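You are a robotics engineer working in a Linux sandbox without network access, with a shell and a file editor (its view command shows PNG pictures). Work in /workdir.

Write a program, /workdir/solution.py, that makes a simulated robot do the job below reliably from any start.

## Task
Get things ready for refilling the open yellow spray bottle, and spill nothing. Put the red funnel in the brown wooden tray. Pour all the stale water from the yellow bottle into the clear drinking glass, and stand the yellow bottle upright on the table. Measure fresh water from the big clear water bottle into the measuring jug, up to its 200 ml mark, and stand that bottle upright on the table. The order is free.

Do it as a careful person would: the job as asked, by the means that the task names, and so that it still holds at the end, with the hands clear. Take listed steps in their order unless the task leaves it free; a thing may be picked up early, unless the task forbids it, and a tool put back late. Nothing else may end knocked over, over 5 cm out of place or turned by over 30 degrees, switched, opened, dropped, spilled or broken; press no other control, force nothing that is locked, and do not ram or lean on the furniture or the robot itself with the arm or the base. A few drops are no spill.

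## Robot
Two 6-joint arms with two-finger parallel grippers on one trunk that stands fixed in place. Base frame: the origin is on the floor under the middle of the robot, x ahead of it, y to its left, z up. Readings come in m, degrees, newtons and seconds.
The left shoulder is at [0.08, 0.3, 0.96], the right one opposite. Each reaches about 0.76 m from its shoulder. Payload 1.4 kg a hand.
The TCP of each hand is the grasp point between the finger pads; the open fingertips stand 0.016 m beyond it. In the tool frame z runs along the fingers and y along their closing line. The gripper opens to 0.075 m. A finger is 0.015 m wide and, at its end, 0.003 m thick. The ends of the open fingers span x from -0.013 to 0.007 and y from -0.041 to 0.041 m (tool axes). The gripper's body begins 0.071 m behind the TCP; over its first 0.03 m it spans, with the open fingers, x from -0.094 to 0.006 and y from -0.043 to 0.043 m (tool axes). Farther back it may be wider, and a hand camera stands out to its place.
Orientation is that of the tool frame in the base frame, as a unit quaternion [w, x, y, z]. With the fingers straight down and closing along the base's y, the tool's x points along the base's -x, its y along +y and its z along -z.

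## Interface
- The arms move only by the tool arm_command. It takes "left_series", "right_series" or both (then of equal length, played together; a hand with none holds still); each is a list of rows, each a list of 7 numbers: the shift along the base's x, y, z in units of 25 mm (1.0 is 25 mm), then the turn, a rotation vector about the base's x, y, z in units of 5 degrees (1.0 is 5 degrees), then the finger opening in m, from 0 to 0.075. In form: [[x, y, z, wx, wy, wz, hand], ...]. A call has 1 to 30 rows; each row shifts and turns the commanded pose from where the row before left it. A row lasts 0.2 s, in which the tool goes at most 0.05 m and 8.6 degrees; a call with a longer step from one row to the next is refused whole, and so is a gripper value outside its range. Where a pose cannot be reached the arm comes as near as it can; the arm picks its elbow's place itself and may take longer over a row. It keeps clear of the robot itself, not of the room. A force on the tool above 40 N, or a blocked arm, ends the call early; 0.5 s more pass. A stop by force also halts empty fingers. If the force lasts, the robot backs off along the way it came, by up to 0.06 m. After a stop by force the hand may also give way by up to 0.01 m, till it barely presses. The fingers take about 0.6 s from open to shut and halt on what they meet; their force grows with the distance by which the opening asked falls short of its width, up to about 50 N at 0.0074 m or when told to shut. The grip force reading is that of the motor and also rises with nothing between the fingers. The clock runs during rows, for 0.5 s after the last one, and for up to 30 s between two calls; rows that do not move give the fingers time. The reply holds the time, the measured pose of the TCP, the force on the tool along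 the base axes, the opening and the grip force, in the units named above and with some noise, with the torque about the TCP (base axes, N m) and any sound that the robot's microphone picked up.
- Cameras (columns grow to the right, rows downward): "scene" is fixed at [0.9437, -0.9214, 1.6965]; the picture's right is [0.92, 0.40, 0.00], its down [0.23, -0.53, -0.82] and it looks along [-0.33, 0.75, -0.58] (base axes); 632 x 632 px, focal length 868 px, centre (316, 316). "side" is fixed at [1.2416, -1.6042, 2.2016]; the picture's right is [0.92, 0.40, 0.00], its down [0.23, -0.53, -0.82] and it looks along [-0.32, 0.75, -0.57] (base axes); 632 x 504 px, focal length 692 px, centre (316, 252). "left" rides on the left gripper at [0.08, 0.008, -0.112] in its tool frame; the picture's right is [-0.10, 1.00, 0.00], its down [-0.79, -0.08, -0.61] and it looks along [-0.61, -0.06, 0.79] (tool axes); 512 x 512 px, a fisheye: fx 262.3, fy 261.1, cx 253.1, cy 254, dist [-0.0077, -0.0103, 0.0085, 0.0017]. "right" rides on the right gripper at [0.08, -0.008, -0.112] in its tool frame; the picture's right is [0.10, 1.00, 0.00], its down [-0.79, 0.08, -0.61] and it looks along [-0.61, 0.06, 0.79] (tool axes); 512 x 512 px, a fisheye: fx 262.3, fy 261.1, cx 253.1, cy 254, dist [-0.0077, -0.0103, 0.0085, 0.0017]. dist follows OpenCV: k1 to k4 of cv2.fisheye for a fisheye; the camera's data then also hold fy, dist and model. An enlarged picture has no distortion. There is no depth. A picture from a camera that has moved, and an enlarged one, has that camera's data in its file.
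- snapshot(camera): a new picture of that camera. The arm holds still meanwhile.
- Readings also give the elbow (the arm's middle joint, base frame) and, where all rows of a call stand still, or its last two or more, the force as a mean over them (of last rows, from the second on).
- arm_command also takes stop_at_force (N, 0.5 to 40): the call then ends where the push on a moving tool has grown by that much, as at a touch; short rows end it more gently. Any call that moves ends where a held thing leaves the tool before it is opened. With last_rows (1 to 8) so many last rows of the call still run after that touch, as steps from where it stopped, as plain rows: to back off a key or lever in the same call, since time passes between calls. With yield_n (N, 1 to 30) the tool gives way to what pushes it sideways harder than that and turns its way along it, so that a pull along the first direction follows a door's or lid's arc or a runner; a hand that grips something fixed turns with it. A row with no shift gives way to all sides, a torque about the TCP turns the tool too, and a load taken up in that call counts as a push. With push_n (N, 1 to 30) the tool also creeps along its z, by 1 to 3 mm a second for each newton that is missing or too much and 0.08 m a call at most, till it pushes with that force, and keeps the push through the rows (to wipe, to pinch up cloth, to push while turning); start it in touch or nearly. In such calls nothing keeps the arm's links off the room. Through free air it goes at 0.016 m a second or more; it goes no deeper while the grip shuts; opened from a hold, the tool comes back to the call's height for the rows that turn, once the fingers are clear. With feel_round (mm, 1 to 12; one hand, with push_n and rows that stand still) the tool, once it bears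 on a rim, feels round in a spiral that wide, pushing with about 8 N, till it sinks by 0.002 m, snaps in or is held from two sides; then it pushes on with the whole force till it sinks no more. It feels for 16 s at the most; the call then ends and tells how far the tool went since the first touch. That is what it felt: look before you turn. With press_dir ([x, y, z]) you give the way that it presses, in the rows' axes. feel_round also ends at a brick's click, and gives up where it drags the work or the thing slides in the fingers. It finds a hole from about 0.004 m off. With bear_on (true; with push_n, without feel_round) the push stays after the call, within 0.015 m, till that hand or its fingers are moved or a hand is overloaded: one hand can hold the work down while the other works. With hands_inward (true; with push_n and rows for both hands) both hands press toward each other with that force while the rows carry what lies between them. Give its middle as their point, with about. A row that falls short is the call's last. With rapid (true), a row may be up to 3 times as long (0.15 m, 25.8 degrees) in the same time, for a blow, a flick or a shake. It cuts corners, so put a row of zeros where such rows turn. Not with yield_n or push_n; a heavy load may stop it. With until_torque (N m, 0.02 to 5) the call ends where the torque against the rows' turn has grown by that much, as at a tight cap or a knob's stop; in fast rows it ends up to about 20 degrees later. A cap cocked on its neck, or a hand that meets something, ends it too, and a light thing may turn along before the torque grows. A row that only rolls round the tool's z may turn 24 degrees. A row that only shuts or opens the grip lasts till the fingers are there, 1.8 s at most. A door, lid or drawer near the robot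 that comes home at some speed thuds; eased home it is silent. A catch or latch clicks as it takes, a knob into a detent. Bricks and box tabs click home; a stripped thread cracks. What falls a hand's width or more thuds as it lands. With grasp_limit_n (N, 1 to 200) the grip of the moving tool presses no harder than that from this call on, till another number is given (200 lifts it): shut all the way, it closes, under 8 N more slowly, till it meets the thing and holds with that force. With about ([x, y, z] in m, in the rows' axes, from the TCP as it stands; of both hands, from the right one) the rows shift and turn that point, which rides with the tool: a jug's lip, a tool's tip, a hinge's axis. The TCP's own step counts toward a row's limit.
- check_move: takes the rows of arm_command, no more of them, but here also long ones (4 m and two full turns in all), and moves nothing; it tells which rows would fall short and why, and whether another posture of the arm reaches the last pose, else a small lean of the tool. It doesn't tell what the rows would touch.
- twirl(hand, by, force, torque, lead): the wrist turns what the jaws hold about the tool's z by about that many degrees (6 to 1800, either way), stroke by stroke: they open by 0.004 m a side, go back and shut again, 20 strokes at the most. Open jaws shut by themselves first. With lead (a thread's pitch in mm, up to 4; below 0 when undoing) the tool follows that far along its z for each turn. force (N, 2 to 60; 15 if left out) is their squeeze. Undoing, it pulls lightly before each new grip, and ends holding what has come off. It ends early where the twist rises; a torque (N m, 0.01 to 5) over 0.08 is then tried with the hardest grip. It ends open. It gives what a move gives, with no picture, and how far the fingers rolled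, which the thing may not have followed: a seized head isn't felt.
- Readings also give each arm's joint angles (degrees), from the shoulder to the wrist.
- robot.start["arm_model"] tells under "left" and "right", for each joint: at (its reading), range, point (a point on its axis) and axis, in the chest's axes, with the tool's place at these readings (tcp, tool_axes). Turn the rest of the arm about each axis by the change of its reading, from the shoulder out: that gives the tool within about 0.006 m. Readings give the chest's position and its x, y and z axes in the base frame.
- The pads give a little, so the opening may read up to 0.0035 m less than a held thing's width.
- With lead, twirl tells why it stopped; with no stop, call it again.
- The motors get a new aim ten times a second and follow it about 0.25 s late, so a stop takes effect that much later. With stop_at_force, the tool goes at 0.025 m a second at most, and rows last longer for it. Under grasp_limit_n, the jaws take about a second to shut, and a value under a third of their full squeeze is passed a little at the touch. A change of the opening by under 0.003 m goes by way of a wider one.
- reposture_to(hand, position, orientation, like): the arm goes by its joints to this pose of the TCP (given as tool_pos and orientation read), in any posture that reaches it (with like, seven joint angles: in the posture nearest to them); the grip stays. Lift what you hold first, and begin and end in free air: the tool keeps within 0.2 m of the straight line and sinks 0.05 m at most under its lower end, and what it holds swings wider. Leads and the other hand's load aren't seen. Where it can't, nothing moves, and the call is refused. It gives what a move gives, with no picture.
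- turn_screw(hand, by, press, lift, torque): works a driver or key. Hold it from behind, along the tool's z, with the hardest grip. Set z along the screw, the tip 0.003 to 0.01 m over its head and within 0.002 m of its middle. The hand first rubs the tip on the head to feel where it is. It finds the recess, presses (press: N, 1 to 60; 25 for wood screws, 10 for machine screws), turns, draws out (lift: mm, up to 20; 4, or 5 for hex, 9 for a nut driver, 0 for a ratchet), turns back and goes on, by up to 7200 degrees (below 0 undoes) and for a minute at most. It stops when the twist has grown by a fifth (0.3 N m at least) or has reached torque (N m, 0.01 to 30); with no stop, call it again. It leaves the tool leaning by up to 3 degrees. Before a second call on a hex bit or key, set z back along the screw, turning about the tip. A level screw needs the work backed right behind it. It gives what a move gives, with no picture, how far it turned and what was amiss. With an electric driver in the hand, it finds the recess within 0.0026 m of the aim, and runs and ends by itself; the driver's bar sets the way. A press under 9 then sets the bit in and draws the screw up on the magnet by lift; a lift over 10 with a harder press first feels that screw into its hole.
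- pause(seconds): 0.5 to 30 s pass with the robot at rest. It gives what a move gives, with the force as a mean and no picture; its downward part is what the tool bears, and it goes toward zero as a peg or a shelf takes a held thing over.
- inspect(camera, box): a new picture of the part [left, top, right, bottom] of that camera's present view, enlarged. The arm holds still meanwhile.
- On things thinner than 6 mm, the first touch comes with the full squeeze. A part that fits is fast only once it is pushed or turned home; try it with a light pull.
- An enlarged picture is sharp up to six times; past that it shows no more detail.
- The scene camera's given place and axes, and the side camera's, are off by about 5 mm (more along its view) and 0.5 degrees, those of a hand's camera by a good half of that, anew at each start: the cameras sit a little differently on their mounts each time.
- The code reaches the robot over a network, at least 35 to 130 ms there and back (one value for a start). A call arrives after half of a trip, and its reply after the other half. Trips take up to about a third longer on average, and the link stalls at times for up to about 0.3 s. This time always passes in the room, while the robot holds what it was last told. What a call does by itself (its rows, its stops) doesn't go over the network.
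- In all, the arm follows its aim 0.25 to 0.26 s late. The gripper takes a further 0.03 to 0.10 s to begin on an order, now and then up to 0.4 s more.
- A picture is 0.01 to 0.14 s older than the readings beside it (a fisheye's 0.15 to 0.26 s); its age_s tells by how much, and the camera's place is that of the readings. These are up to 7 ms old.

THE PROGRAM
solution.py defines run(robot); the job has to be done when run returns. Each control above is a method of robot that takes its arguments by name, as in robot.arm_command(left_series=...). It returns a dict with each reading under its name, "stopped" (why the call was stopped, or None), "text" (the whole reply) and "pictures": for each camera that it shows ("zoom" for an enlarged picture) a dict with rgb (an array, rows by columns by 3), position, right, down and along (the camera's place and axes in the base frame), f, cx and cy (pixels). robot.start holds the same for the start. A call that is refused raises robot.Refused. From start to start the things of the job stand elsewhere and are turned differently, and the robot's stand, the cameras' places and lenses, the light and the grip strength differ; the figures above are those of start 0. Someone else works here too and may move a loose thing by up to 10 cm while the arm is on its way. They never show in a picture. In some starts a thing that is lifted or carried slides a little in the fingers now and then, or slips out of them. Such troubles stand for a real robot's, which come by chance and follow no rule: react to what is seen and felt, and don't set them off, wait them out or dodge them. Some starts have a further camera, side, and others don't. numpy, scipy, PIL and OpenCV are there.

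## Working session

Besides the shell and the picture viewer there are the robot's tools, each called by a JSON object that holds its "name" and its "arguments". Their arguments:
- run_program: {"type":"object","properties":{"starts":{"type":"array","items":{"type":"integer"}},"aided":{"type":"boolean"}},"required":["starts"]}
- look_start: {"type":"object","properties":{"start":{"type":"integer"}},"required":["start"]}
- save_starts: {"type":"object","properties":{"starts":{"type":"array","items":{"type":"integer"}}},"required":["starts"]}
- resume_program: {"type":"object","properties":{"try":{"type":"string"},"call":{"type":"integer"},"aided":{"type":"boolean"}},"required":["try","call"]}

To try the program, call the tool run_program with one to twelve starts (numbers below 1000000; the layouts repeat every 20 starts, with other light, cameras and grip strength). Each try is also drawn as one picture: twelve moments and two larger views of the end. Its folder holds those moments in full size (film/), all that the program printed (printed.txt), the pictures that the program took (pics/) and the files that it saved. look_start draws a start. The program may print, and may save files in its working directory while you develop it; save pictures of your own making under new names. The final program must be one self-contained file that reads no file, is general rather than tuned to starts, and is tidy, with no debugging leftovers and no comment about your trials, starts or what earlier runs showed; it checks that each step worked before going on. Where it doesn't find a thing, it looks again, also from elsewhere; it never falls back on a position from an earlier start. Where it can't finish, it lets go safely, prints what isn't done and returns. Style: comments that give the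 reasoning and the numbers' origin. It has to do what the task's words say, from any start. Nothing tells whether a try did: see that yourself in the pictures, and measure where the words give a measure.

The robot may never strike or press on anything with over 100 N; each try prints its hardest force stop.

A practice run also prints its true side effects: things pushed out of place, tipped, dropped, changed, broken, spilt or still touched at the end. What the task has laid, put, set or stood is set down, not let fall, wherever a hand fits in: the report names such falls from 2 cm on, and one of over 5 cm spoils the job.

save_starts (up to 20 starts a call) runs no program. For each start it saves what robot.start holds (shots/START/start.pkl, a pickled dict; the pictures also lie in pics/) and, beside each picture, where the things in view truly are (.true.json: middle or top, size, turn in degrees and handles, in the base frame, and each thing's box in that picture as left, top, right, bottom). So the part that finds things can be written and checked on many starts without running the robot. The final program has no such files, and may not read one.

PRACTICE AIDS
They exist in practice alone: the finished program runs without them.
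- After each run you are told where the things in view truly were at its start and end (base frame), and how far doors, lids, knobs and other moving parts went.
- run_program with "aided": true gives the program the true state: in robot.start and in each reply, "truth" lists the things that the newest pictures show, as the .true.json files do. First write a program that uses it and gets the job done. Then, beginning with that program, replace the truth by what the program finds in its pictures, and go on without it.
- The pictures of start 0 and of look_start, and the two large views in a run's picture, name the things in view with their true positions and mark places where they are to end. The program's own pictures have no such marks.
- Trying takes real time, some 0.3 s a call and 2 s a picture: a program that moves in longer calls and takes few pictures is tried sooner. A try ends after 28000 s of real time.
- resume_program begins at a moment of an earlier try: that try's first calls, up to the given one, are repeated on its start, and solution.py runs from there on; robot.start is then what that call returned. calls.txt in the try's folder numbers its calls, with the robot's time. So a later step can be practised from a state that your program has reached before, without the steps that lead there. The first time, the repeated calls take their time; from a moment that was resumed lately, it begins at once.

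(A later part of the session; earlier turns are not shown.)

```bash
cd /workdir; cat src/p1*.py src/p2*.py
```

```text
"""Get things ready for refilling the yellow spray bottle.

The funnel goes into the tray, the yellow bottle is emptied into the glass, and 200 ml are measured from
the big bottle into the jug. Each bottle is then stood where it was taken from.

- The things are found by laying their known outlines over the pictures of all cameras.
- The hands are some degrees off their readings, so each hand's camera corrects a model of its arm
  from the things that it sees.
- A grip is chosen together with its use, so that the same hold also serves to pour and to put down.
- The things are looked at again all along the way, and the width of the jaws is watched. Whatever has moved,
  slid or fallen is found anew and taken again.
- The water is measured by reading its level against the height of the jug's mark.
"""

import copy
import itertools
from types import SimpleNamespace

import cv2
import numpy as np
from scipy.linalg import block_diag
from scipy.spatial import ConvexHull
from scipy.spatial.transform import Rotation

# ---------------------------------------------------------------------------
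# Geometry. Lengths are metres, except in the tables of shapes (millimetres).
# ---------------------------------------------------------------------------

UP = np.array([0.0, 0.0, 1.0])
TABLE = 0.75  # height of the table top above the floor
SIGN = {"left": 1.0, "right": -1.0}
OTHER = {"left": "right", "right": "left"}
OPEN = 0.075
rad, deg, norm = np.radians, np.degrees, np.linalg.norm


def unit(v):
    return v / (norm(v, axis=-1, keepdims=True) + 1e-12)


def turn(rotation_vector):
    return Rotation.from_rotvec(rotation_vector).as_matrix()


def rotvec(R):
    return Rotation.from_matrix(R).as_rotvec()


def inverse(R):
    return np.swapaxes(R, -1, -2)


def about(axis, angle):
    """Rotation matrices about coordinate axis 0, 1 or 2."""
    angle = np.asarray(angle, float)
    R = np.zeros(angle.shape + (3, 3))
    i, j = (axis + 1) % 3, (axis + 2) % 3
    R[..., axis, axis] = 1
    R[..., i, i] = R[..., j, j] = np.cos(angle)
    R[..., j, i] = np.sin(angle)
    R[..., i, j] = -np.sin(angle)
    return R


def heading(azimuth):
    return about(2, azimuth)[..., 0]


def combinations(*values):
    """Every combination of the values, as one flat array for each argument."""
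    return [a.ravel() for a in np.meshgrid(*values, indexing="ij")]


class Pose:
    """A place p and an orientation R; both may be stacks of many."""

    def __init__(self, p, R=np.eye(3)):
        self.p, self.R = np.array(p, float), np.array(R, float)

    def __matmul__(self, other):
        return Pose(self.p + (self.R @ other.p[..., None])[..., 0], self.R @ other.R)

    def __getitem__(self, index):
        return Pose(self.p[index], self.R[index])

    def inv(self):
        return Pose(-(inverse(self.R) @ self.p[..., None])[..., 0], inverse(self.R))

    def shifted(self, shift):
        return Pose(self.p + shift, self.R)

    def carry(self, points):
        return self.p[..., None, :] + points @ inverse(self.R)

    def nudge(self, step):
        self.p, self.R = self.p + step[:3], turn(step[3:]) @ self.R

    def step_to(self, other):
        """The nudge that leads to the other pose."""
        return np.r_[other.p - self.p, rotvec(other.R @ self.R.T)]

    def put(self, pose):
        self.p, self.R = pose.p.copy(), pose.R.copy()

    def tilt(self):
        return np.arccos(np.clip(self.R[..., 2, 2], -1, 1))


# The arm, from robot.start["arm_model"]. The joints are: turn, shoulder, elbow,
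# wrist pitch, wrist yaw and roll; at zero the arm points straight up.
SHOULDER = np.array([0.02, 0, 0])
UPPER_ARM = np.array([0, 0, 0.264])
FOREARM = np.array([-0.06, 0, 0.245])
WRIST = np.array([0, 0, 0.074])
TOOL = np.array([0.044, 0, 0.1663])
BASE = {side: np.array([0.06, 0.3 * sign, 0.96]) for side, sign in SIGN.items()}
# The joints' ranges, drawn in where the arm would be straight (elbow 14), the
# wrist singular (yaw 90) or the hand behind the robot.
LOW = rad([-125, -80, 20, -88, -86, -118])
HIGH = rad([125, 118, 175, 88, 86, 118])
STIFFNESS = np.array([80, 80, 80, 10, 10, 10])  # N m per radian, from how the joints lag under a bottle


class Chain:
    """The kinematics of an arm. A posture is what its six motors read.

    errors holds what is wrong with the model: the zeros of the six joints, and a shift and a turn of the base.
    """

    def __init__(self, side, errors=np.zeros(12)):
        self.side, self.errors = side, errors

    @property
    def base(self):
        return Pose(BASE[self.side] + self.errors[6:9], turn(self.errors[9:]))

    def links(self, posture):
        """Poses of the upper arm, the forearm, the wrist, the yaw link and the tool."""
        q, base = posture + self.errors[:6], self.base
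        turned = base.R @ about(2, q[..., 0])
        upper, fore, wrist = (turned @ about(1, q[..., 1:k].sum(-1)) for k in (2, 3, 4))
        yawed = wrist @ about(0, q[..., 4])
        rolled = yawed @ about(2, q[..., 5])
        steps = [turned @ SHOULDER, upper @ UPPER_ARM, fore @ FOREARM, wrist @ WRIST, rolled @ TOOL]
        return [Pose(p, R) for p, R in zip(base.p + np.cumsum(steps, 0), (upper, fore, wrist, yawed, rolled))]

    def forward(self, posture):
        return self.links(posture)[-1]

    def solve(self, tool):
        """Postures for tool poses, elbow up; NaN where out of reach."""
        tool = self.base.inv() @ tool
        w = tool.p - tool.R @ TOOL
        azimuth = np.arctan2(w[..., 1], w[..., 0])
        R = about(2, -azimuth) @ tool.R
        pitch = (np.arctan2(R[..., 0, 2], R[..., 2, 2]) + 0.5) % (2 * np.pi) - 0.5
        yaw = np.arcsin(np.clip(-R[..., 1, 2], -1, 1))
        roll = np.arctan2(R[..., 1, 0], R[..., 1, 1])
        out = np.hypot(w[..., 0], w[..., 1]) - SHOULDER[0] - WRIST[2] * np.sin(pitch)
        up = w[..., 2] - WRIST[2] * np.cos(pitch)
        a, b = norm(UPPER_ARM), norm(FOREARM)
        cos = (out**2 + up**2 - a * a - b * b) / (2 * a * b)
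        bend = np.where(np.abs(cos) <= 1, np.arccos(np.clip(cos, -1, 1)), np.nan)
        shoulder = np.arctan2(out, up) - np.arctan2(b * np.sin(bend), a + b * np.cos(bend))
        elbow = bend + np.arctan2(-FOREARM[0], FOREARM[2])
        return np.stack([azimuth, shoulder, elbow, pitch - shoulder - elbow, yaw, roll], -1) - self.errors[:6]

    def slopes(self, posture, part):
        """How a part that rides on the tool shifts and turns with each of the errors."""
        pose = self.forward(posture) @ part
        return np.transpose([pose.step_to(Chain(self.side, self.errors + small).forward(posture) @ part) / 1e-5
                             for small in 1e-5 * np.eye(12)])

    def sag(self, posture, load):
        """How far the joints give for each newton of a load; its water runs toward the middle as it is tipped."""
        held = self.forward(posture[..., None, :]) @ load
        nudged = self.forward(posture[..., None, :] + 1e-4 * np.eye(6)) @ load
        centre = load.shape.height * np.interp(held.tilt(), rad([55, 90]), (0.2, 0.42))
        sinks = (held.p - nudged.p)[..., 2] + centre * (held.R - nudged.R)[..., 2, 2]
        return sinks / 1e-4 / STIFFNESS


def leeway(q):
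    """How far the joints are from the ends of their ranges, in radians."""
    return np.nan_to_num(np.minimum(q - LOW, HIGH - q).min(-1), nan=-1)


def pointing(azimuth, dip):
    """Tool orientation with the fingers toward azimuth, dipped under the level."""
    return about(2, azimuth) @ about(1, np.pi / 2 + dip)


# ---------------------------------------------------------------------------
# The shapes of the things, measured from enlarged pictures of them.
# ---------------------------------------------------------------------------

EDGE, RIDGE = 0, 1  # an outline shows as a step in colour, a clear rim as a bright line


def facing(points, tangents, eye, outward):
    """Normals of a curve that lie across the line of sight."""
    n = unit(np.cross(tangents, points - eye))
    return n * np.sign((n * outward).sum(-1, keepdims=True) + 1e-12)


def circle(z, r, eye, gap):
    spokes = heading(np.linspace(-np.pi, np.pi, max(12, int(2 * np.pi * r / gap)), endpoint=False))
    points = spokes * r + UP * z
    return points, facing(points, np.cross(UP, spokes), eye, spokes)


def segment(a, b, eye, outward, gap):
    n = int(norm(b - a) / gap) + 1
    points = a + (b - a) * ((np.arange(n) + 0.5) / n)[:, None]
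    return points, facing(points, b - a, eye, outward)


class Lathe:
    """A body of revolution, given as (height, radius) pairs."""

    def __init__(self, profile, rim=False):
        self.z, self.r = np.array(profile, float).T / 1000
        self.height, self.rim = self.z[-1], rim

    def radius(self, z):
        return np.interp(z, self.z, self.r)

    def outline(self, eye, gap):
        """Points of the silhouette seen from eye, their normals and their kinds."""
        away, azimuth = np.hypot(eye[0], eye[1]) + 1e-9, np.arctan2(eye[1], eye[0])
        lean = np.arctan2(-np.diff(self.r), np.diff(self.z))
        length = np.append(0, np.cumsum(np.hypot(np.diff(self.r), np.diff(self.z))))
        s = np.arange(gap / 2, length[-1], gap)
        z, r, a = np.interp(s, length, self.z), np.interp(s, length, self.r), lean[np.searchsorted(length, s) - 1]
        cos = (r - np.tan(a) * (eye[2] - z)) / away  # where the line of sight grazes the wall
        k = np.abs(cos) < 1
        parts = [(z[k], r[k], sign * np.arccos(cos[k]), a[k]) for sign in (1, -1)]
        bounds = np.r_[-np.pi / 2, lean, np.pi / 2]
        for z, r, below, above in zip(self.z, self.r, bounds[:-1], bounds[1:]):  # and its corners
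            if above > below:
                psi = np.linspace(-np.pi, np.pi, max(12, int(2 * np.pi * r / gap)), endpoint=False)
                a = np.arctan((r - away * np.cos(psi)) / (eye[2] - z + 1e-9))
                k = (a > below) & (a < above)
                parts.append((np.full(k.sum(), z), np.full(k.sum(), r), psi[k], a[k]))
        z, r, psi, a = (column[:, None] for column in np.concatenate(parts, 1))
        spokes = heading(psi[:, 0] + azimuth)
        points, normals = spokes * r + UP * z, spokes * np.cos(a) + UP * np.sin(a)
        levels, sight = np.linspace(0, self.height, 40), points - eye
        passing = eye[:2] + sight[:, None, :2] * ((levels - eye[2]) / (sight[:, 2:] + 1e-9))[..., None]
        k = (norm(passing, axis=-1) > self.radius(levels) - 0.0005).all(1)  # not hidden by the body
        pieces = [(points[k], normals[k], EDGE)]
        if self.rim:
            pieces.append((*circle(self.height - 0.001, self.r[-1] - 0.0012, eye, gap), RIDGE))
        return pieces

    def balls(self):
        """Spheres (x, y, z, radius) that fill it: a row along the axis and a ring at the foot."""
        z = np.linspace(0.75 * self.r.max(), self.height - self.r[-1] / 2, int(self.height / 0.022))
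        ring = heading(rad(np.arange(0, 360, 60))) * (self.radius(0.012) - 0.014) + UP * 0.014
        return np.vstack([np.c_[0 * z, 0 * z, z, self.radius(z)], np.c_[ring, np.full(6, 0.015)]])


class Jug(Lathe):
    """The rim bulges by 12 mm to a spout; the handle is a flat rod, 11 by 18 mm, across from it."""

    def outline(self, eye, gap):
        (points, normals, _), (rim, across, _) = super().outline(eye, gap)
        from_spout = np.abs(np.arctan2(rim[:, 1], -rim[:, 0]))
        rim = rim + unit(rim * [1, 1, 0]) * 0.012 * np.exp(-(from_spout[:, None] / rad(20)) ** 1.6)
        round_part = (points[:, 2] < 0.11) | (points[:, 0] > -0.045)
        pieces = [(points[round_part], normals[round_part], EDGE), (rim, across, RIDGE)]
        side = unit(np.cross(UP, eye - (0.094, 0, 0)))
        for out in (side, -side):
            edge = out * norm(side * (0.0055, 0.009, 0))
            pieces.append((*segment(edge + (0.093, 0, 0.035), edge + (0.095, 0, 0.115), eye, out, gap), EDGE))
        return pieces


class Hull:
    """A convex body, given as boxes (x range, y range, heights) that it wraps."""

    def __init__(self, *boxes):
        self.corners = np.array([c for box in boxes for c in itertools.product(*box)], float) / 1000
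        self.hull, self.height = ConvexHull(self.corners), self.corners[:, 2].max()

    def outline(self, eye, gap):
        front = self.hull.equations @ np.append(eye, 1) > 0
        pieces = []
        for face, k in itertools.product(np.flatnonzero(front), range(3)):
            if not front[self.hull.neighbors[face, k]]:
                a, b = self.corners[np.delete(self.hull.simplices[face], k)]
                pieces.append((*segment(a, b, eye, a - self.corners.mean(0), 2 * gap), EDGE))
        return pieces


class Fingers:
    """The two edges of each open finger that its hand's camera sees, in the tool frame."""

    EDGES = np.array([[(-9.1, 37.3, 10), (-34.3, 37.3, -28)], [(3.5, 42.1, 8), (11.3, 47.3, -36)]]) / 1000

    def outline(self, eye, gap):
        pieces = []
        for mirror, (a, b) in itertools.product(((1, 1, 1), (1, -1, 1)), self.EDGES):
            outward = ((a + b) / 2 - self.EDGES.mean((0, 1))) * mirror
            pieces.append((*segment(a * mirror, b * mirror, eye, outward, gap / 2), EDGE))
        return pieces


SHAPES = {
    "fingers": Fingers(),
    "funnel": Lathe([(0, 40), (2, 39), (4, 36.8), (10, 35), (16, 32), (22, 28), (28, 22.3), (33, 16.2),
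                     (37, 10.7), (41, 7.3), (50, 6), (63.5, 4.6)]),
    "yellow bottle": Lathe([(0, 29), (3, 34.5), (8, 38.5), (16, 40.3), (28, 39.8), (45, 37.8), (70, 33.5),
                            (100, 27.3), (118, 23), (128, 19.5), (134, 15), (138, 12.3), (154, 12.3)]),
    "big bottle": Lathe([(0, 25), (4, 31), (12, 36.3), (25, 39), (135, 39), (155, 38.2), (170, 36.8),
                         (180, 34.9), (190, 33.7), (200, 34.4), (212, 36.1), (228, 37.8), (245, 37.4),
                         (260, 34.2), (275, 27.5), (286, 20.4), (294, 14), (316, 12.5)]),
    "glass": Lathe([(0, 35), (92, 39.5)], rim=True),
    "jug": Jug([(0, 49.7), (145, 60)], rim=True),
    "tray": Hull([(-158, 158), (-107, 107), [0]], [(-159, 159), (-110, 110), [46]], [(-160, 160), (-45, 45), [62]]),
    "beam": Hull([(-77.6, 162.5), (-432, 432), (794, 857)]),  # the robot's own cross beam
}
TRAY_FLOOR = 0.009
TRAY_INSIDE = np.array([0.144, 0.094])  # half length and half width


class Thing(Pose):
    """A shape in a pose: the origin is the middle of its foot, a jug's handle is along x."""

    def __init__(self, name, p, R=np.eye(3)):
        super().__init__(p, R)
        self.name, self.shape = name, SHAPES[name]

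    def at(self, pose):
        moved = copy.copy(self)
        moved.put(pose)
        return moved

    @property
    def fallen(self):
        return self.tilt() > rad(15)

    def balls(self):
        balls = self.shape.balls()
        return self.carry(balls[:, :3]), balls[:, 3]

    def contour(self, eye, gap=0.005):
        pieces = self.shape.outline((eye - self.p) @ self.R, gap)
        points, normals = (np.vstack([piece[k] for piece in pieces]) for k in (0, 1))
        kinds = np.concatenate([np.full(len(piece[0]), piece[2]) for piece in pieces])
        return self.carry(points), normals @ self.R.T, kinds


# ---------------------------------------------------------------------------
# Keeping clear: the arms as spheres (x, y, z, radius), the room as posts and boxes.
# ---------------------------------------------------------------------------


def row(a, b, count, radius):
    return [(*p, radius) for p in np.linspace(a, b, count)]


UPPER_BALLS = np.array(row((0, 0, 30), (0, 0, 264), 6, 43)) / 1000
FORE_BALLS = np.array([(-25, 0, 0, 46)] + row((-60, 0, 40), (-60, 0, 205), 5, 42)) / 1000
WRIST_BALLS = np.array([(0, -12, 0, 42), (0, 12, 0, 42), (0, -15, 30, 33), (0, 15, 30, 33), (-60, 0, 70, 46)]) / 1000
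PALM_BALLS = np.array(row((-44, 0, -170), (-44, 0, -115), 3, 32)
                      + [(x, y, -92, 24) for x in (-15, -72) for y in (-24, 24)]
                      + row((12, 0, -122), (60, 0, -122), 3, 12) + [(88, 0, -124, 19)]) / 1000  # with the camera
FINGER_BALLS = np.array([(0, 2, 10, 7), (0, 4, -4, 9), (0, 6, -21, 12), (1, 8, -41, 14), (2, 10, -62, 15),
                         (-12, 3, -5, 8), (-22, 5, -22, 12), (-34, 7, -40, 14), (-25, 9, -60, 16),
                         (-52, 8, -61, 16), (-78, 4, -75, 16)]) / 1000
# Where the parts lie in the list that body() makes.
UPPER, FORE, HAND, CAMERA, FINGERS, LOAD = (slice(0, 6), slice(6, 17), slice(17, 50), slice(24, 28),
                                            slice(28, 50), slice(50, None))

# Posts (x, y, radius, height) that hold each thing, in its own frame.
POSTS = {
    "funnel": [(0, 0, 45, 15), (0, 0, 32, 32), (0, 0, 12, 64)],
    "yellow bottle": [(0, 0, 41, 65), (0, 0, 34, 100), (0, 0, 27, 130), (0, 0, 14, 154)],
    "big bottle": [(0, 0, 39, 265), (0, 0, 30, 290), (0, 0, 15, 316)],
    "glass": [(0, 0, 40, 92)],
    "jug": [(0, 0, 60, 145), (-57, 0, 17, 145), (70, 0, 13, 137), (90, 0, 12, 135)],
}
TRAY_WALLS = [((0, sign * 0.102, 0), (0.16, 0.008, 0.052)) for sign in (1, -1)] + \
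             [((sign * 0.152, 0, 0), (0.008, 0.11, 0.062)) for sign in (1, -1)]
CLUTTER = 0.04  # whatever else lies on the table is lower than this
CELL = 0.01  # of the map of the table, which begins at MAP_CORNER
MAP_CORNER, MAP_SIZE = np.array([0.0, -0.7]), (100, 150)


def body(arm, q, opening=OPEN, load=None):
    """Centres and radii of the spheres of an arm, and of the thing that it holds."""
    finger = FINGER_BALLS + [0, opening / 2, 0, 0]
    hand = [PALM_BALLS, finger, finger * [1, -1, 1, 1]]
    if load is not None:
        hand.append(np.column_stack(load.balls()))
    upper, fore, wrist, _, tool = arm.links(q)
    parts = ((upper, UPPER_BALLS), (fore, FORE_BALLS), (wrist, WRIST_BALLS), (tool, np.vstack(hand)))
    centres = np.concatenate([link.carry(balls[:, :3]) for link, balls in parts], -2)
    return centres.astype(np.float32), np.concatenate([balls[:, 3] for _, balls in parts]).astype(np.float32)


def from_posts(points, posts):
    x, y, radius, top = np.float32(posts).T
    beside = np.sqrt((points[..., :1] - x) ** 2 + (points[..., 1:2] - y) ** 2) - radius
    return np.sqrt((np.maximum(beside, 0) ** 2 + np.maximum(points[..., 2:] - top, 0) ** 2).min(-1))


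def from_box(points, centre, half):
    return norm(np.maximum(np.abs(points - np.float32(centre)) - np.float32(half), 0), axis=-1)


def between(a, a_radii, b, b_radii):
    """For each sphere of a, the gap to the nearest sphere of b."""
    squares = (a * a).sum(-1)[..., None] + (b * b).sum(-1)[..., None, :] - 2 * a @ inverse(b)
    return (np.sqrt(np.maximum(squares, 0)) - b_radii).min(-1) - a_radii


def joined(parts):
    """Several sets of spheres as one."""
    return np.vstack([np.zeros((0, 3)), *(part[0] for part in parts)]), np.hstack([[], *(part[1] for part in parts)])


def in_sight(eye, points, centres, radii):
    """Which points are not hidden from the eye by the spheres."""
    centres, sight = centres - eye, points - eye
    along = unit(sight) @ centres.T
    nearest = np.clip(along, 0, norm(sight, axis=-1, keepdims=True))
    return ((centres**2).sum(-1) - 2 * nearest * along + nearest**2 > radii**2).all(-1)


def posts_of(thing):
    if thing.fallen:
        centres, radii = thing.balls()
        return np.c_[centres[:, :2], radii, centres[:, 2] + radii]
    posts = np.array(POSTS[thing.name]) / 1000
    centres = thing.carry(posts[:, :3] * [1, 1, 0])
    return np.c_[centres[:, :2], posts[:, 2], thing.p[2] + posts[:, 3]]


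class Room:
    """What is known to stand about, and how near a posture comes to it."""

    def __init__(self):
        self.things = {}  # those that stand free, by name
        self.missing = set()  # the names of those that are not where they were last seen
        self.dropped = set()  # and of those that have been dropped
        self.arms = {}  # the spheres of each arm as it stands
        self.wall = None  # (normal, offset) of the wall behind the table
        self.open_table = np.ones(MAP_SIZE, np.float32)  # each cell's distance from clutter

    def copy(self):
        other = copy.copy(self)
        other.things, other.arms = dict(self.things), dict(self.arms)
        return other

    def standing(self):
        return [thing for name, thing in self.things.items() if name not in self.missing]

    def in_tray(self, points):
        tray = self.things.get("tray")
        return tray is not None and (np.abs((points - tray.p) @ tray.R)[..., :2] < TRAY_INSIDE).all(-1)

    def on_table(self, point):
        """Whether there is surely bare table under a point; it reaches 0.7 m out from the wall."""
        return self.wall is not None and self.wall[1] - point @ self.wall[0] < 0.65 and not self.in_tray(point)

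    def under(self, points):
        """The spots under these points on which a thing would stand."""
        return points * [1, 1, 0] + np.multiply.outer(TABLE + TRAY_FLOOR * self.in_tray(points), UP)

    def gap(self, arm, q, opening=OPEN, load=None, landing=False):
        """The least gap of each posture; negative where it touches or can't be taken.

        A landing load and the fingers that hold it may come near the table; landings() sees to their tips.
        """
        q = np.asarray(q)
        flat = q.reshape(-1, 6)
        gaps = np.full(len(flat), -1.0)
        possible = np.flatnonzero(leeway(flat) > rad(1))
        for start in range(0, len(possible), 1000):
            some = possible[start:start + 1000]
            gaps[some] = self._gap(arm, flat[some], opening, load, landing)
        return gaps.reshape(q.shape[:-1])

    def _gap(self, arm, q, opening, load, landing):
        c, r = body(arm, q, opening, load)
        cell = np.clip(((c[..., :2] - MAP_CORNER) / CELL).astype(int), 0, np.subtract(MAP_SIZE, 1))
        height = c[..., 2] - TABLE
        d = np.minimum(height, np.hypot(self.open_table[cell[..., 0], cell[..., 1]], np.maximum(height - CLUTTER, 0)))
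        if landing:
            d[:, LOAD] = 1
            d[:, FINGERS] += 0.015
        d = np.minimum(d, from_box(c, (0.0425, 0, 0.825), (0.12, 0.432, 0.032)))  # the beam
        d = np.minimum(d, from_posts(c, [(-0.04, 0, 0.035, 2)]))  # the mast on it
        for name, thing in self.things.items():
            if name == "tray":
                inside = np.float32((c - thing.p) @ thing.R)
                d = np.minimum(d, np.min([from_box(inside, *wall) for wall in TRAY_WALLS], 0))
            elif load is None or name != load.name:
                d = np.minimum(d, from_posts(c, posts_of(thing)))
        if self.wall is not None:  # tall things stand along the wall, up to 0.11 m out and 0.22 m high
            d = np.minimum(d, self.wall[1] - c @ self.wall[0] - np.interp(height, (0.24, 0.32), (0.11, 0.03)))
        d = (d - r).min(1)
        # The robot keeps clear of itself by its own model, so these need no further margin.
        own = [between(c[:, 12:], r[12:], c[:, :4], r[:4]),
               between(c[:, CAMERA], r[CAMERA], c[:, FORE], r[FORE]),
               from_posts(c[:, 12:], [(*BASE[arm.side][:2], 0.045, 1.0)]) - r[12:]]
        d = np.minimum(d, np.hstack(own).min(1) + 0.015)
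        if load is not None:
            d = np.minimum(d, between(c[:, LOAD], r[LOAD], c[:, :17], r[:17]).min(1))
        if OTHER[arm.side] in self.arms:
            d = np.minimum(d, between(c, r, *self.arms[OTHER[arm.side]]).min(1) - 0.01)
        # The rows are tool poses; they name one posture only with the wrist in front of the shoulder.
        wrist = arm.links(q)[3].p - arm.base.p
        ahead = (wrist * heading(q[:, 0])).sum(-1) > 0.08
        return np.where(ahead & (q[:, 1:4].sum(1) > 0), d, -1)


TRAVEL = np.array([0.45, 0.45, 0.4, 0.3, 0.22, 0.16])  # how far a radian of each joint moves the hand


def travel(a, b):
    return norm((b - a) * TRAVEL, axis=-1)


def twist(tool, load):
    """The share of a load's leverage that acts about the closing line, where friction alone holds it."""
    return np.abs((np.cross((tool @ load).R[..., 2], UP) * tool.R[..., 1]).sum(-1))


def route(room, arm, start, goal, opening=OPEN, load=None, most_tilt=np.pi, most_twist=1.0):
    """Postures that lead from start to goal in straight lines of the joints, or None.

    The margin grows with the way from either end, up to the widest for which a way is found.
    """
    ends = room.gap(arm, [start, goal], opening, load)
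    rng = np.random.default_rng(0)

    def free(a, b):
        """The free part of the line from a to b, and whether that is all of it."""
        q = np.linspace(a, b, int(travel(a, b) / 0.012) + 2)
        need = np.minimum(ends[0] + 0.15 * travel(q, start), ends[1] + 0.15 * travel(q, goal)) - 0.003
        good = room.gap(arm, q, opening, load) >= np.minimum(need, margin)
        if load is not None:
            tool = arm.forward(q)
            good &= ((tool @ load).tilt() <= most_tilt) & (twist(tool, load) <= most_twist)
        return q[:len(q) if good.all() else good.argmin()], good.all()

    def grow(tree, aim):
        nearest = int(travel(np.array([q for q, _ in tree]), aim).argmin())
        q, arrived = free(tree[nearest][0], aim)
        if len(q) > 1:
            tree.append((q[-1] if arrived else q[max(1, 3 * len(q) // 4 - 1)], nearest))
        return len(q) > 1, arrived

    def branch(tree):
        index = len(tree) - 1
        while index >= 0:
            q, index = tree[index]
            yield q

    def shorten(path):
        for _ in range(50):
            if len(path) > 2:
                i, j = sorted(rng.choice(len(path) - 1, 2, replace=False))
                a = path[i] + (path[i + 1] - path[i]) * rng.random() ** 2
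                b = path[j + 1] + (path[j] - path[j + 1]) * rng.random() ** 2
                if free(a, b)[1]:
                    path = path[:i + 1] + [a, b] + path[j + 1:]
        kept, i = [start], 0
        while i < len(path) - 1:
            i = next(j for j in range(len(path) - 1, i, -1) if j == i + 1 or free(path[i], path[j])[1])
            kept.append(path[i])
        return kept

    if ends[1] <= 0:
        return None
    for margin, attempts in ((0.05, 150), (0.035, 300), (0.022, 600), (0.012, 1200)):
        if free(start, goal)[1]:
            return [start, goal]
        trees = [(start, -1)], [(goal, -1)]
        for attempt in range(attempts):  # two trees that grow toward each other (RRT-connect)
            one, two = trees[attempt % 2], trees[1 - attempt % 2]
            astray = rng.normal(size=6) * rng.uniform(0.15, 0.8)
            astray[3] -= astray[1:4].sum() * (1 - most_twist / 2) * (most_twist < 1)  # the wrist keeps the hand's dip
            aim = start + (goal - start) * rng.uniform(-0.1, 1.1) + astray
            if grow(one, np.clip(aim, LOW + 0.1, HIGH - 0.1))[0] and grow(two, one[-1][0])[1]:
                return shorten(list(branch(trees[0]))[::-1] + list(branch(trees[1]))[1:])
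    return None
```

```bash
cd /workdir; cat src/p3*.py src/p5*.py
```

```text
# ---------------------------------------------------------------------------
# Plans: how to take a thing so that it can also be poured or put down.
# ---------------------------------------------------------------------------

# height: of the grip on the thing; seat: where that point of its axis lies in the tool frame;
# dips: of the fingers under the level; standoff: the length of the straight way in;
# width: what the jaws read when they hold it; play: how much less they may read, as it slides down
# its taper, before it needs a new hold; weight: in newtons, with its water.
GRIPS = {
    "funnel": SimpleNamespace(height=0.053, seat=(-0.002, 0, 0.004), dips=(25, 30, 35, 40, 50, 60, 75),
                              standoff=0.06, opening=0.05, width=0.0146, play=0.001, weight=0.2),
    # Low enough on the cone, and flat enough, for the mouth to stand clear of the fingers.
    "yellow bottle": SimpleNamespace(height=0.095, seat=(-0.004, 0, -0.004), dips=(15, 20, 25, 30),
                                     standoff=0.075, opening=OPEN, width=0.06, play=0.005, weight=1.0),
    # Only its waist fits between the jaws, and only with the fingers nearly level.
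    "big bottle": SimpleNamespace(height=0.191, seat=(-0.005, 0, -0.008), dips=(0, 8, 16, 24),
                                  standoff=0.08, opening=OPEN, width=0.065, play=0.005, weight=4.5),
}
# A funnel on its side is taken with the very fingertips, since its spout lies on the table.
# The dips are those that the fingers will have once it stands again.
FALLEN = SimpleNamespace(height=0.047, seat=(-0.003, 0, 0.011), dips=(-25, -12, 0, 12, 160, 172))
RISE = 0.06  # of the straight way up from the table, and down to it
# tilts: from before the water reaches the lip to the most that is needed; above: the lip's
# height over the rim at those tilts; short: how far the lip stays short of the middle;
# water: the weight of what is poured.
POURS = {
    "yellow bottle": SimpleNamespace(into="glass", tilts=rad([65, 80, 95, 108, 120, 130]), short=0.012,
                                     above=[0.085, 0.06, 0.042, 0.032, 0.025, 0.022], water=0.7),
    "big bottle": SimpleNamespace(into="jug", tilts=rad([55, 68, 80, 89, 98]), short=0.015,
                                  above=[0.13, 0.085, 0.056, 0.046, 0.04], water=2.0),
}
# Parked, a hand is above all things, hides none from the room's cameras, and overlooks the table itself.
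PARK = {side: rad([12 * sign, -36, 98, 67, 5 * sign, 45 * sign]) for side, sign in SIGN.items()}
AZIMUTHS = rad(np.arange(-180, 180, 7.5))


def merit(gaps, q):
    """How good paths are (last axis: along the path): wide gaps, and joints far from their ends.

    The readings are off by up to 15 mm and 6 degrees, so more than twice that gains nothing.
    """
    gap, spare = gaps.min(-1), deg(leeway(q).min(-1))
    value = -np.exp(-gap / 0.012) - 0.6 * np.exp(-spare / 4)
    return np.where((gap > 0.006) & (spare > 2.5), value, -np.inf)


def in_hand(name, grip, dip):
    """The pose of a thing in the tool frame when it is gripped with that dip."""
    R = pointing(0, dip).T
    return Thing(name, grip.seat - R @ UP * grip.height, R)


def way_in(name, tool):
    """The direction in which the hand comes: level onto a bottle, along the fingers onto the funnel."""
    return tool.R[..., 2] if name == "funnel" else unit(tool.R[..., 2] * [1, 1, 0])


def landings(room, arm, load, places, turns):
    """Rate standing the load on each place, turned by each angle; the same as picking it up there."""
    grip = GRIPS[load.name]
    tool = Pose(places, turns) @ load.inv()
    steps = np.linspace(0, 1, 4)[:, None]
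    tools = Pose(tool.p[:, None], tool.R[:, None])
    back = arm.solve(tools.shifted(-way_in(load.name, tool)[:, None] * steps * grip.standoff))
    up = arm.solve(tools.shifted(UP * steps * RISE))
    q = np.concatenate([back, up], 1)
    gaps = np.full(q.shape[:2], -1.0)
    tips = tool.carry(np.array([(x, y * (grip.opening / 2 + 0.003), 0.016) for x in (-0.013, 0.007) for y in (-1, 1)]))
    k = (leeway(q).min(1) > 0) & ((tips - room.under(tips))[..., 2].min(1) > 0.002)
    rest = room.copy()
    rest.things.pop(load.name, None)
    gaps[k] = np.hstack([rest.gap(arm, back[k], grip.opening, landing=True),
                         rest.gap(arm, up[k], grip.width, load, landing=True)])
    return merit(gaps, q), q


def pour_path(load, receiver, azimuth, spin, extra, tilts):
    """Tool poses that tip the load toward azimuth with its lip over the receiver."""
    pour, shape = POURS[load.name], load.shape
    azimuth, spin, extra = (np.asarray(a)[..., None] for a in (azimuth, spin, extra))
    height = receiver.shape.height + np.interp(tilts, pour.tilts, pour.above) + extra
    lip = receiver.p + UP * height[..., None] - heading(azimuth) * pour.short
    R = about(2, azimuth) @ about(1, tilts)
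    return Pose(lip - R @ [shape.r[-1], 0, shape.height], R @ about(2, spin)) @ load.inv()


def pours(room, arm, load):
    """The ways to pour with the load as it is held, best first."""
    pour, grip = POURS[load.name], GRIPS[load.name]
    azimuth, spin, extra = combinations(AZIMUTHS, AZIMUTHS, (0, 0.015, 0.03))
    tools = pour_path(load, room.things[pour.into], azimuth, spin, extra, pour.tilts)
    q = arm.solve(tools)
    k = np.flatnonzero((leeway(q).min(1) > rad(2.5)) & (np.abs(np.diff(q, axis=1)).max((1, 2)) < 0.7))
    value = merit(room.gap(arm, q[k], grip.width, load), q[k]) - 4 * extra[k]
    value -= (0.8 if load.name == "big bottle" else 0.15) * twist(tools[k], load).max(-1) ** 2
    order = np.argsort(-value)[:np.isfinite(value).sum()]
    return [SimpleNamespace(value=value[i], q=q[k[i]], style=(azimuth[k[i]], spin[k[i]], extra[k[i]])) for i in order[:300]]


def put_downs(room, arm, load, spots, costs, home):
    """The ways to stand the load on one of these spots, best first.

    A bottle is to be turned as it was at home. The funnel may be turned any way, and may lean so that a steep
    hold reaches farther or a level one clears the tray: up to 60 degrees it settles on its mouth by itself.
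    """
    if load.name == "funnel":
        i, azimuth, lean = combinations(range(len(spots)), AZIMUTHS, rad([0, 10, 20, 45, -25, -45]))
        places = spots[i] + UP * load.shape.r.max() * np.sin(np.abs(lean))[:, None]
        turns, costs = about(2, azimuth) @ about(1, -lean), costs[i] + 1.2 * np.abs(lean)
    else:
        i, spin = combinations(range(len(spots)), rad([0, -15, 15, -40, 40]))
        places, turns, costs = spots[i], about(2, spin) @ home.R, costs[i] + np.abs(spin)
    value, q = landings(room, arm, load, places, turns)
    order = np.argsort(costs - value)[:min(np.isfinite(value).sum(), 300)]
    return [SimpleNamespace(value=value[k] - costs[k], q=q[k], pose=Pose(places[k], turns[k])) for k in order]


def table_places(room, arm, load, home):
    """The ways to stand the load on the table, as near as may be to where it was taken from."""
    away, toward = combinations((0.03, 0.07, 0.12, 0.2), AZIMUTHS[::4])
    spots = home.p + heading(toward) * away[:, None]
    k = [room.on_table(spot) for spot in spots]
    return put_downs(room, arm, load, room.under(np.vstack([home.p, spots[k]])), np.r_[0, 8 * away[k]], home)


def tray_places(room, arm, load):
    """The ways to stand the load in the tray."""
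    reach = TRAY_INSIDE - load.shape.r.max() - 0.016
    x, y = combinations(np.linspace(-1, 1, 7) * reach[0], np.linspace(-1, 1, 4) * reach[1])
    spots = room.things["tray"].carry(np.c_[x, y, np.full(len(x), TRAY_FLOOR)])
    return put_downs(room, arm, load, spots, np.zeros(len(x)), None)


def plans(room, arms, name):
    """The ways to take a thing and use it."""
    thing, free, found = room.things[name], room.copy(), []
    free.arms = {side: body(arm, PARK[side]) for side, arm in arms.items()}
    grip = FALLEN if thing.fallen else GRIPS[name]
    # A fallen funnel may be met askew: it swings round its spout as the jaws close.
    skew, spin = combinations(rad([0, -18, 18]) if thing.fallen else [0], AZIMUTHS)
    turns = about(2, skew) @ thing.R @ about(2, spin)
    poses = Pose(thing.p + (thing.R[:, 2] - turns[:, :, 2]) * grip.height, turns)
    for arm, dip in itertools.product(arms.values(), rad(grip.dips)):
        load = in_hand(name, grip, dip)
        value, q = landings(free, arm, load, poses.p, poses.R)
        if not np.isfinite(value).any():
            continue
        uses = pours(free, arm, load) if name in POURS else tray_places(free, arm, load)
        if thing.fallen and not uses:  # stood up on the table, it can be taken again
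            uses = table_places(free, arm, load, thing)
        if not uses:
            continue
        begins, values = np.array([use.q[0] for use in uses]), np.array([use.value for use in uses])
        for i in np.flatnonzero(np.isfinite(value)):
            total = value[i] + (values - 0.15 * travel(q[i, -1], begins)).max() - 0.05 * abs(q[i, 0, 4]) - abs(skew[i])
            found.append(SimpleNamespace(value=total - 0.15 * dip * (name in POURS), arm=arm, load=load, pose=poses[i], q=q[i]))
    return found


# ---------------------------------------------------------------------------
# Moving an arm, and learning from its camera where it truly is.
# ---------------------------------------------------------------------------

TIPS = Pose((0, 0, 0))
# The sizes of a chain's errors. The hand is said to be 2 to 6 degrees off, and most of that lies in the wrist.
ERRORS = np.r_[rad([0.3, 0.7, 0.3, 3, 3, 3]), 0.03, 0.03, 0.03, rad([0.8, 1.3, 0.8])]
SQUEEZE = 40  # N; from about 55 N on the thin wall of the big bottle cracks
# Under more than this (N) the soft wrist hangs so far behind its command that rows end as "blocked".
# Moves by the joints don't, so the big bottle is carried by those, in short steps.
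HEAVY = 1.5
DRIFT = np.r_[rad([0.4, 0.3, 0.3, 0.25, 0.25, 0.25]), np.zeros(6)]  # of the errors, by play and sag over a metre's way


class Trouble(Exception):
    """A step did not work out; the job may be tried again from where things stand."""


class Moved(Trouble):
    """A thing is no longer where the plan had it."""


class Slid(Trouble):
    """The held thing has slid so far that it should be set down and taken anew."""


class Dropped(Trouble):
    """The held thing has left the fingers."""

    def __init__(self, arm):
        super().__init__(f"the {arm.load.name} has slipped out of the fingers")
        self.arm, self.thing = arm, arm.held


class Arm(Chain):
    def __init__(self, robot, side):
        super().__init__(side)
        self.robot, self.opening, self.load = robot, OPEN, None
        self.weight = 0  # as much of the load as the arm bears
        self.firm = None  # the least width of the jaws at which their hold is firm; None once it is not
        self.trim = np.zeros(6)  # what the soft joints must be told beyond where they are to go
        self.read(robot.start)
        self.told = self.posture  # the posture last commanded
        seen = self.tool.inv() @ camera_pose(robot.start["pictures"][side])
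        self.mount = Pose((0.08, 0.008 * SIGN[side], -0.112), seen.R)
        # The covariance of the errors; however the hand is turned, its tips start within millimetres of the reading.
        self.doubt = np.diag(ERRORS**2)
        self.narrow(self.slopes(self.posture, TIPS), np.diag([1, 1, 1, 0, 0, 0]) / 0.003**2)
        self.first_doubt = self.doubt

    def read(self, reply):
        """The seven angles of a reply hold one idle joint, and are mirrored on the left."""
        self.angles, self.width, self.time = reply[self.side + "_joint angles"], reply[self.side + "_gripper_width"], reply["time"]
        a, mirror = rad(self.angles), -SIGN[self.side]
        self.posture = np.array([mirror * a[0], a[1], a[3], a[4], mirror * (a[5] - np.pi / 2), mirror * a[6]])

    def note(self, reply):
        before = self.posture
        self.read(reply)
        self.doubt = self.doubt + np.diag(DRIFT**2) * (travel(before, self.posture) + 0.02)

    def slack(self, part, posture, doubt):
        """The covariance of the pose of a part that rides on the tool."""
        slopes = self.slopes(posture, part)
        return slopes @ doubt @ slopes.T

    def blur(self, posture):
        """How far off the fingertips may be in a posture."""
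        return np.sqrt(np.trace(self.slack(TIPS, posture, self.doubt)[:3, :3]))

    def narrow(self, slopes, firmness):
        """The Kalman filter's update of the doubt."""
        doubt = np.linalg.inv(np.linalg.inv(self.doubt) + slopes.T @ firmness @ slopes)
        self.doubt = (doubt + doubt.T) / 2

    def learn(self, camera, firmness):
        """Take on the likeliest errors that put the hand's camera where it was found to be."""
        before = self.errors
        for _ in range(3):
            slopes = self.slopes(self.posture, self.mount)
            miss = (self.tool @ self.mount).step_to(camera) + slopes @ (self.errors - before)
            slack = slopes @ self.doubt @ slopes.T + 1e-9 * np.eye(6)
            self.errors = before + self.doubt @ slopes.T @ np.linalg.solve(slack, miss)
        self.narrow(slopes, firmness / 3)  # neighbouring points of an outline err alike

    @property
    def tool(self):
        return self.forward(self.posture)

    @property
    def held(self):
        return self.load.at(self.tool @ self.load)

    def balls(self):
        return body(self, self.posture, self.width, self.load)

    def give(self, posture):
        """How far the joints give under what the arm bears."""
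        return self.weight * self.sag(posture, self.load) if self.weight else 0

    def play(self, postures):
        """Command these postures, one for each row."""
        poses = Chain(self.side).forward(np.vstack([self.told, postures]))
        turns = deg(rotvec(poses.R[1:] @ inverse(poses.R[:-1])))
        rows = np.c_[np.diff(poses.p, axis=0) / 0.025, turns / 5, np.full(len(turns), self.opening)]
        self.arrive(self.robot.arm_command(**{self.side + "_series": rows.tolist()}, grasp_limit_n=SQUEEZE), postures[-1])

    def by_joints(self, posture):
        """Command a posture outright; returns the reply, or None if it is refused."""
        tool = Chain(self.side).forward(posture)
        quaternion = np.roll(Rotation.from_matrix(tool.R).as_quat(), 1).tolist()
        try:
            return self.robot.reposture_to(hand=self.side, position=tool.p.tolist(), orientation=quaternion, like=self.angles)
        except self.robot.Refused:
            return None

    def arrive(self, reply, told):
        """Take in the reply to a move, and check that the load is still there and that nothing was met."""
        width = self.width
        self.note(reply)
        if self.load is not None and self.width < width - 0.005:
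            self.note(self.robot.pause(seconds=1))  # the jaws may be on their way to shut
        if self.load is not None and self.width < GRIPS[self.load.name].width / 3:
            dropped, self.load, self.weight, self.firm = Dropped(self), None, 0, None
            self.regain(self.posture)
            raise dropped
        if reply["stopped"]:
            self.regain(self.told)
            raise Trouble(f"the {self.side} arm was stopped: {reply['stopped']}")
        self.told = told
        if self.firm and self.width < self.firm:
            self.firm = None
            raise Slid(f"the {self.load.name} slides in the fingers")

    def regain(self, told):
        """A stop leaves the command wherever the tool then was; a move by the joints makes it known again."""
        reply = self.by_joints(told)
        if reply:
            self.note(reply)
        self.told = told if reply and not reply["stopped"] else self.posture - self.give(self.posture)

    def glide(self, goal, pace=1.0, rest=0):
        """Go to a posture in a straight line of the joints, easing in and out so that water stays calm."""
        start = self.told
        end = np.clip(goal + self.trim - self.give(goal), LOW + 0.005, HIGH - 0.005)
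        poses = self.forward(np.linspace(start, end, 21))
        shift = norm(np.diff(poses.p, axis=0), axis=1).max() * 20
        swing = max(norm(rotvec(poses.R[1:] @ inverse(poses.R[:-1])), axis=1).max() * 20, np.abs(end - start).max())
        steps = max(shift / 0.045, swing / rad(8)) / pace  # a row may go 0.05 m and 8.6 degrees
        if self.weight > HEAVY:
            for told in np.linspace(start, end, int(steps) + 2)[1:]:
                reply = self.by_joints(told)
                if reply:
                    self.arrive(reply, told)
                else:
                    self.play(np.linspace(self.told, told, 4)[1:])
            return
        calls = int(steps / 16) + 1  # easing takes pi / 2 times the rows, and a call has 30 at most
        ease = (1 - np.cos(np.linspace(0, np.pi, int(np.pi / 2 * steps / calls) + 2)[1:])) / 2
        for k in range(calls):
            shares = (k + np.append(ease, np.ones(rest * (k == calls - 1)))) / calls
            self.play(start + (end - start) * shares[:, None])

    def step(self, goal, pace=0.5):
        """Go to a posture near by, and learn from what is left over for the next step."""
        self.glide(goal, pace, rest=1)
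        self.trim = np.clip(self.trim + 0.7 * (goal - self.posture), -rad(4), rad(4))

    def settle(self, goal, within=0.0015):
        for _ in range(4):
            self.step(goal)
            left = self.forward(goal).inv() @ self.tool
            if norm(left.p) < within and norm(rotvec(left.R)) < within * 10:
                return

    def reach(self, tool):
        """The posture for a tool pose."""
        q = self.solve(tool)
        if leeway(q).min() < -rad(1):
            raise Trouble(f"a pose is out of the {self.side} arm's reach")
        return q

    def slide(self, goal, stride=0.02):
        """Take the tool to a pose along a straight line, in strides that correct one another."""
        start = self.tool
        for share in np.linspace(0, 1, int(norm(goal.p - start.p) / stride) + 2)[1:]:
            R = turn(rotvec(goal.R @ start.R.T) * share) @ start.R
            self.step(self.reach(Pose(start.p + (goal.p - start.p) * share, R)))

    def lower(self, goal):
        """Go down toward a pose, and a little beyond it, till the load stands and the hand sinks no more."""
        lags = []
        for height in np.arange(self.tool.p[2] - goal.p[2] - 0.004, -0.024, -0.004):
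            self.glide(self.reach(goal.shifted(UP * height)), rest=1)
            lags.append(self.tool.p[2] - goal.p[2] - height)
            if lags[-1] > lags[0] + 0.005 and lags[-1] > lags[-2] + 0.0025:
                return

    def grip(self, opening):
        self.opening = opening
        self.play(np.tile(self.told, (5, 1)))
        self.doubt = self.doubt + np.diag(DRIFT**2) * 0.3  # a load that comes or goes bends the arm
```

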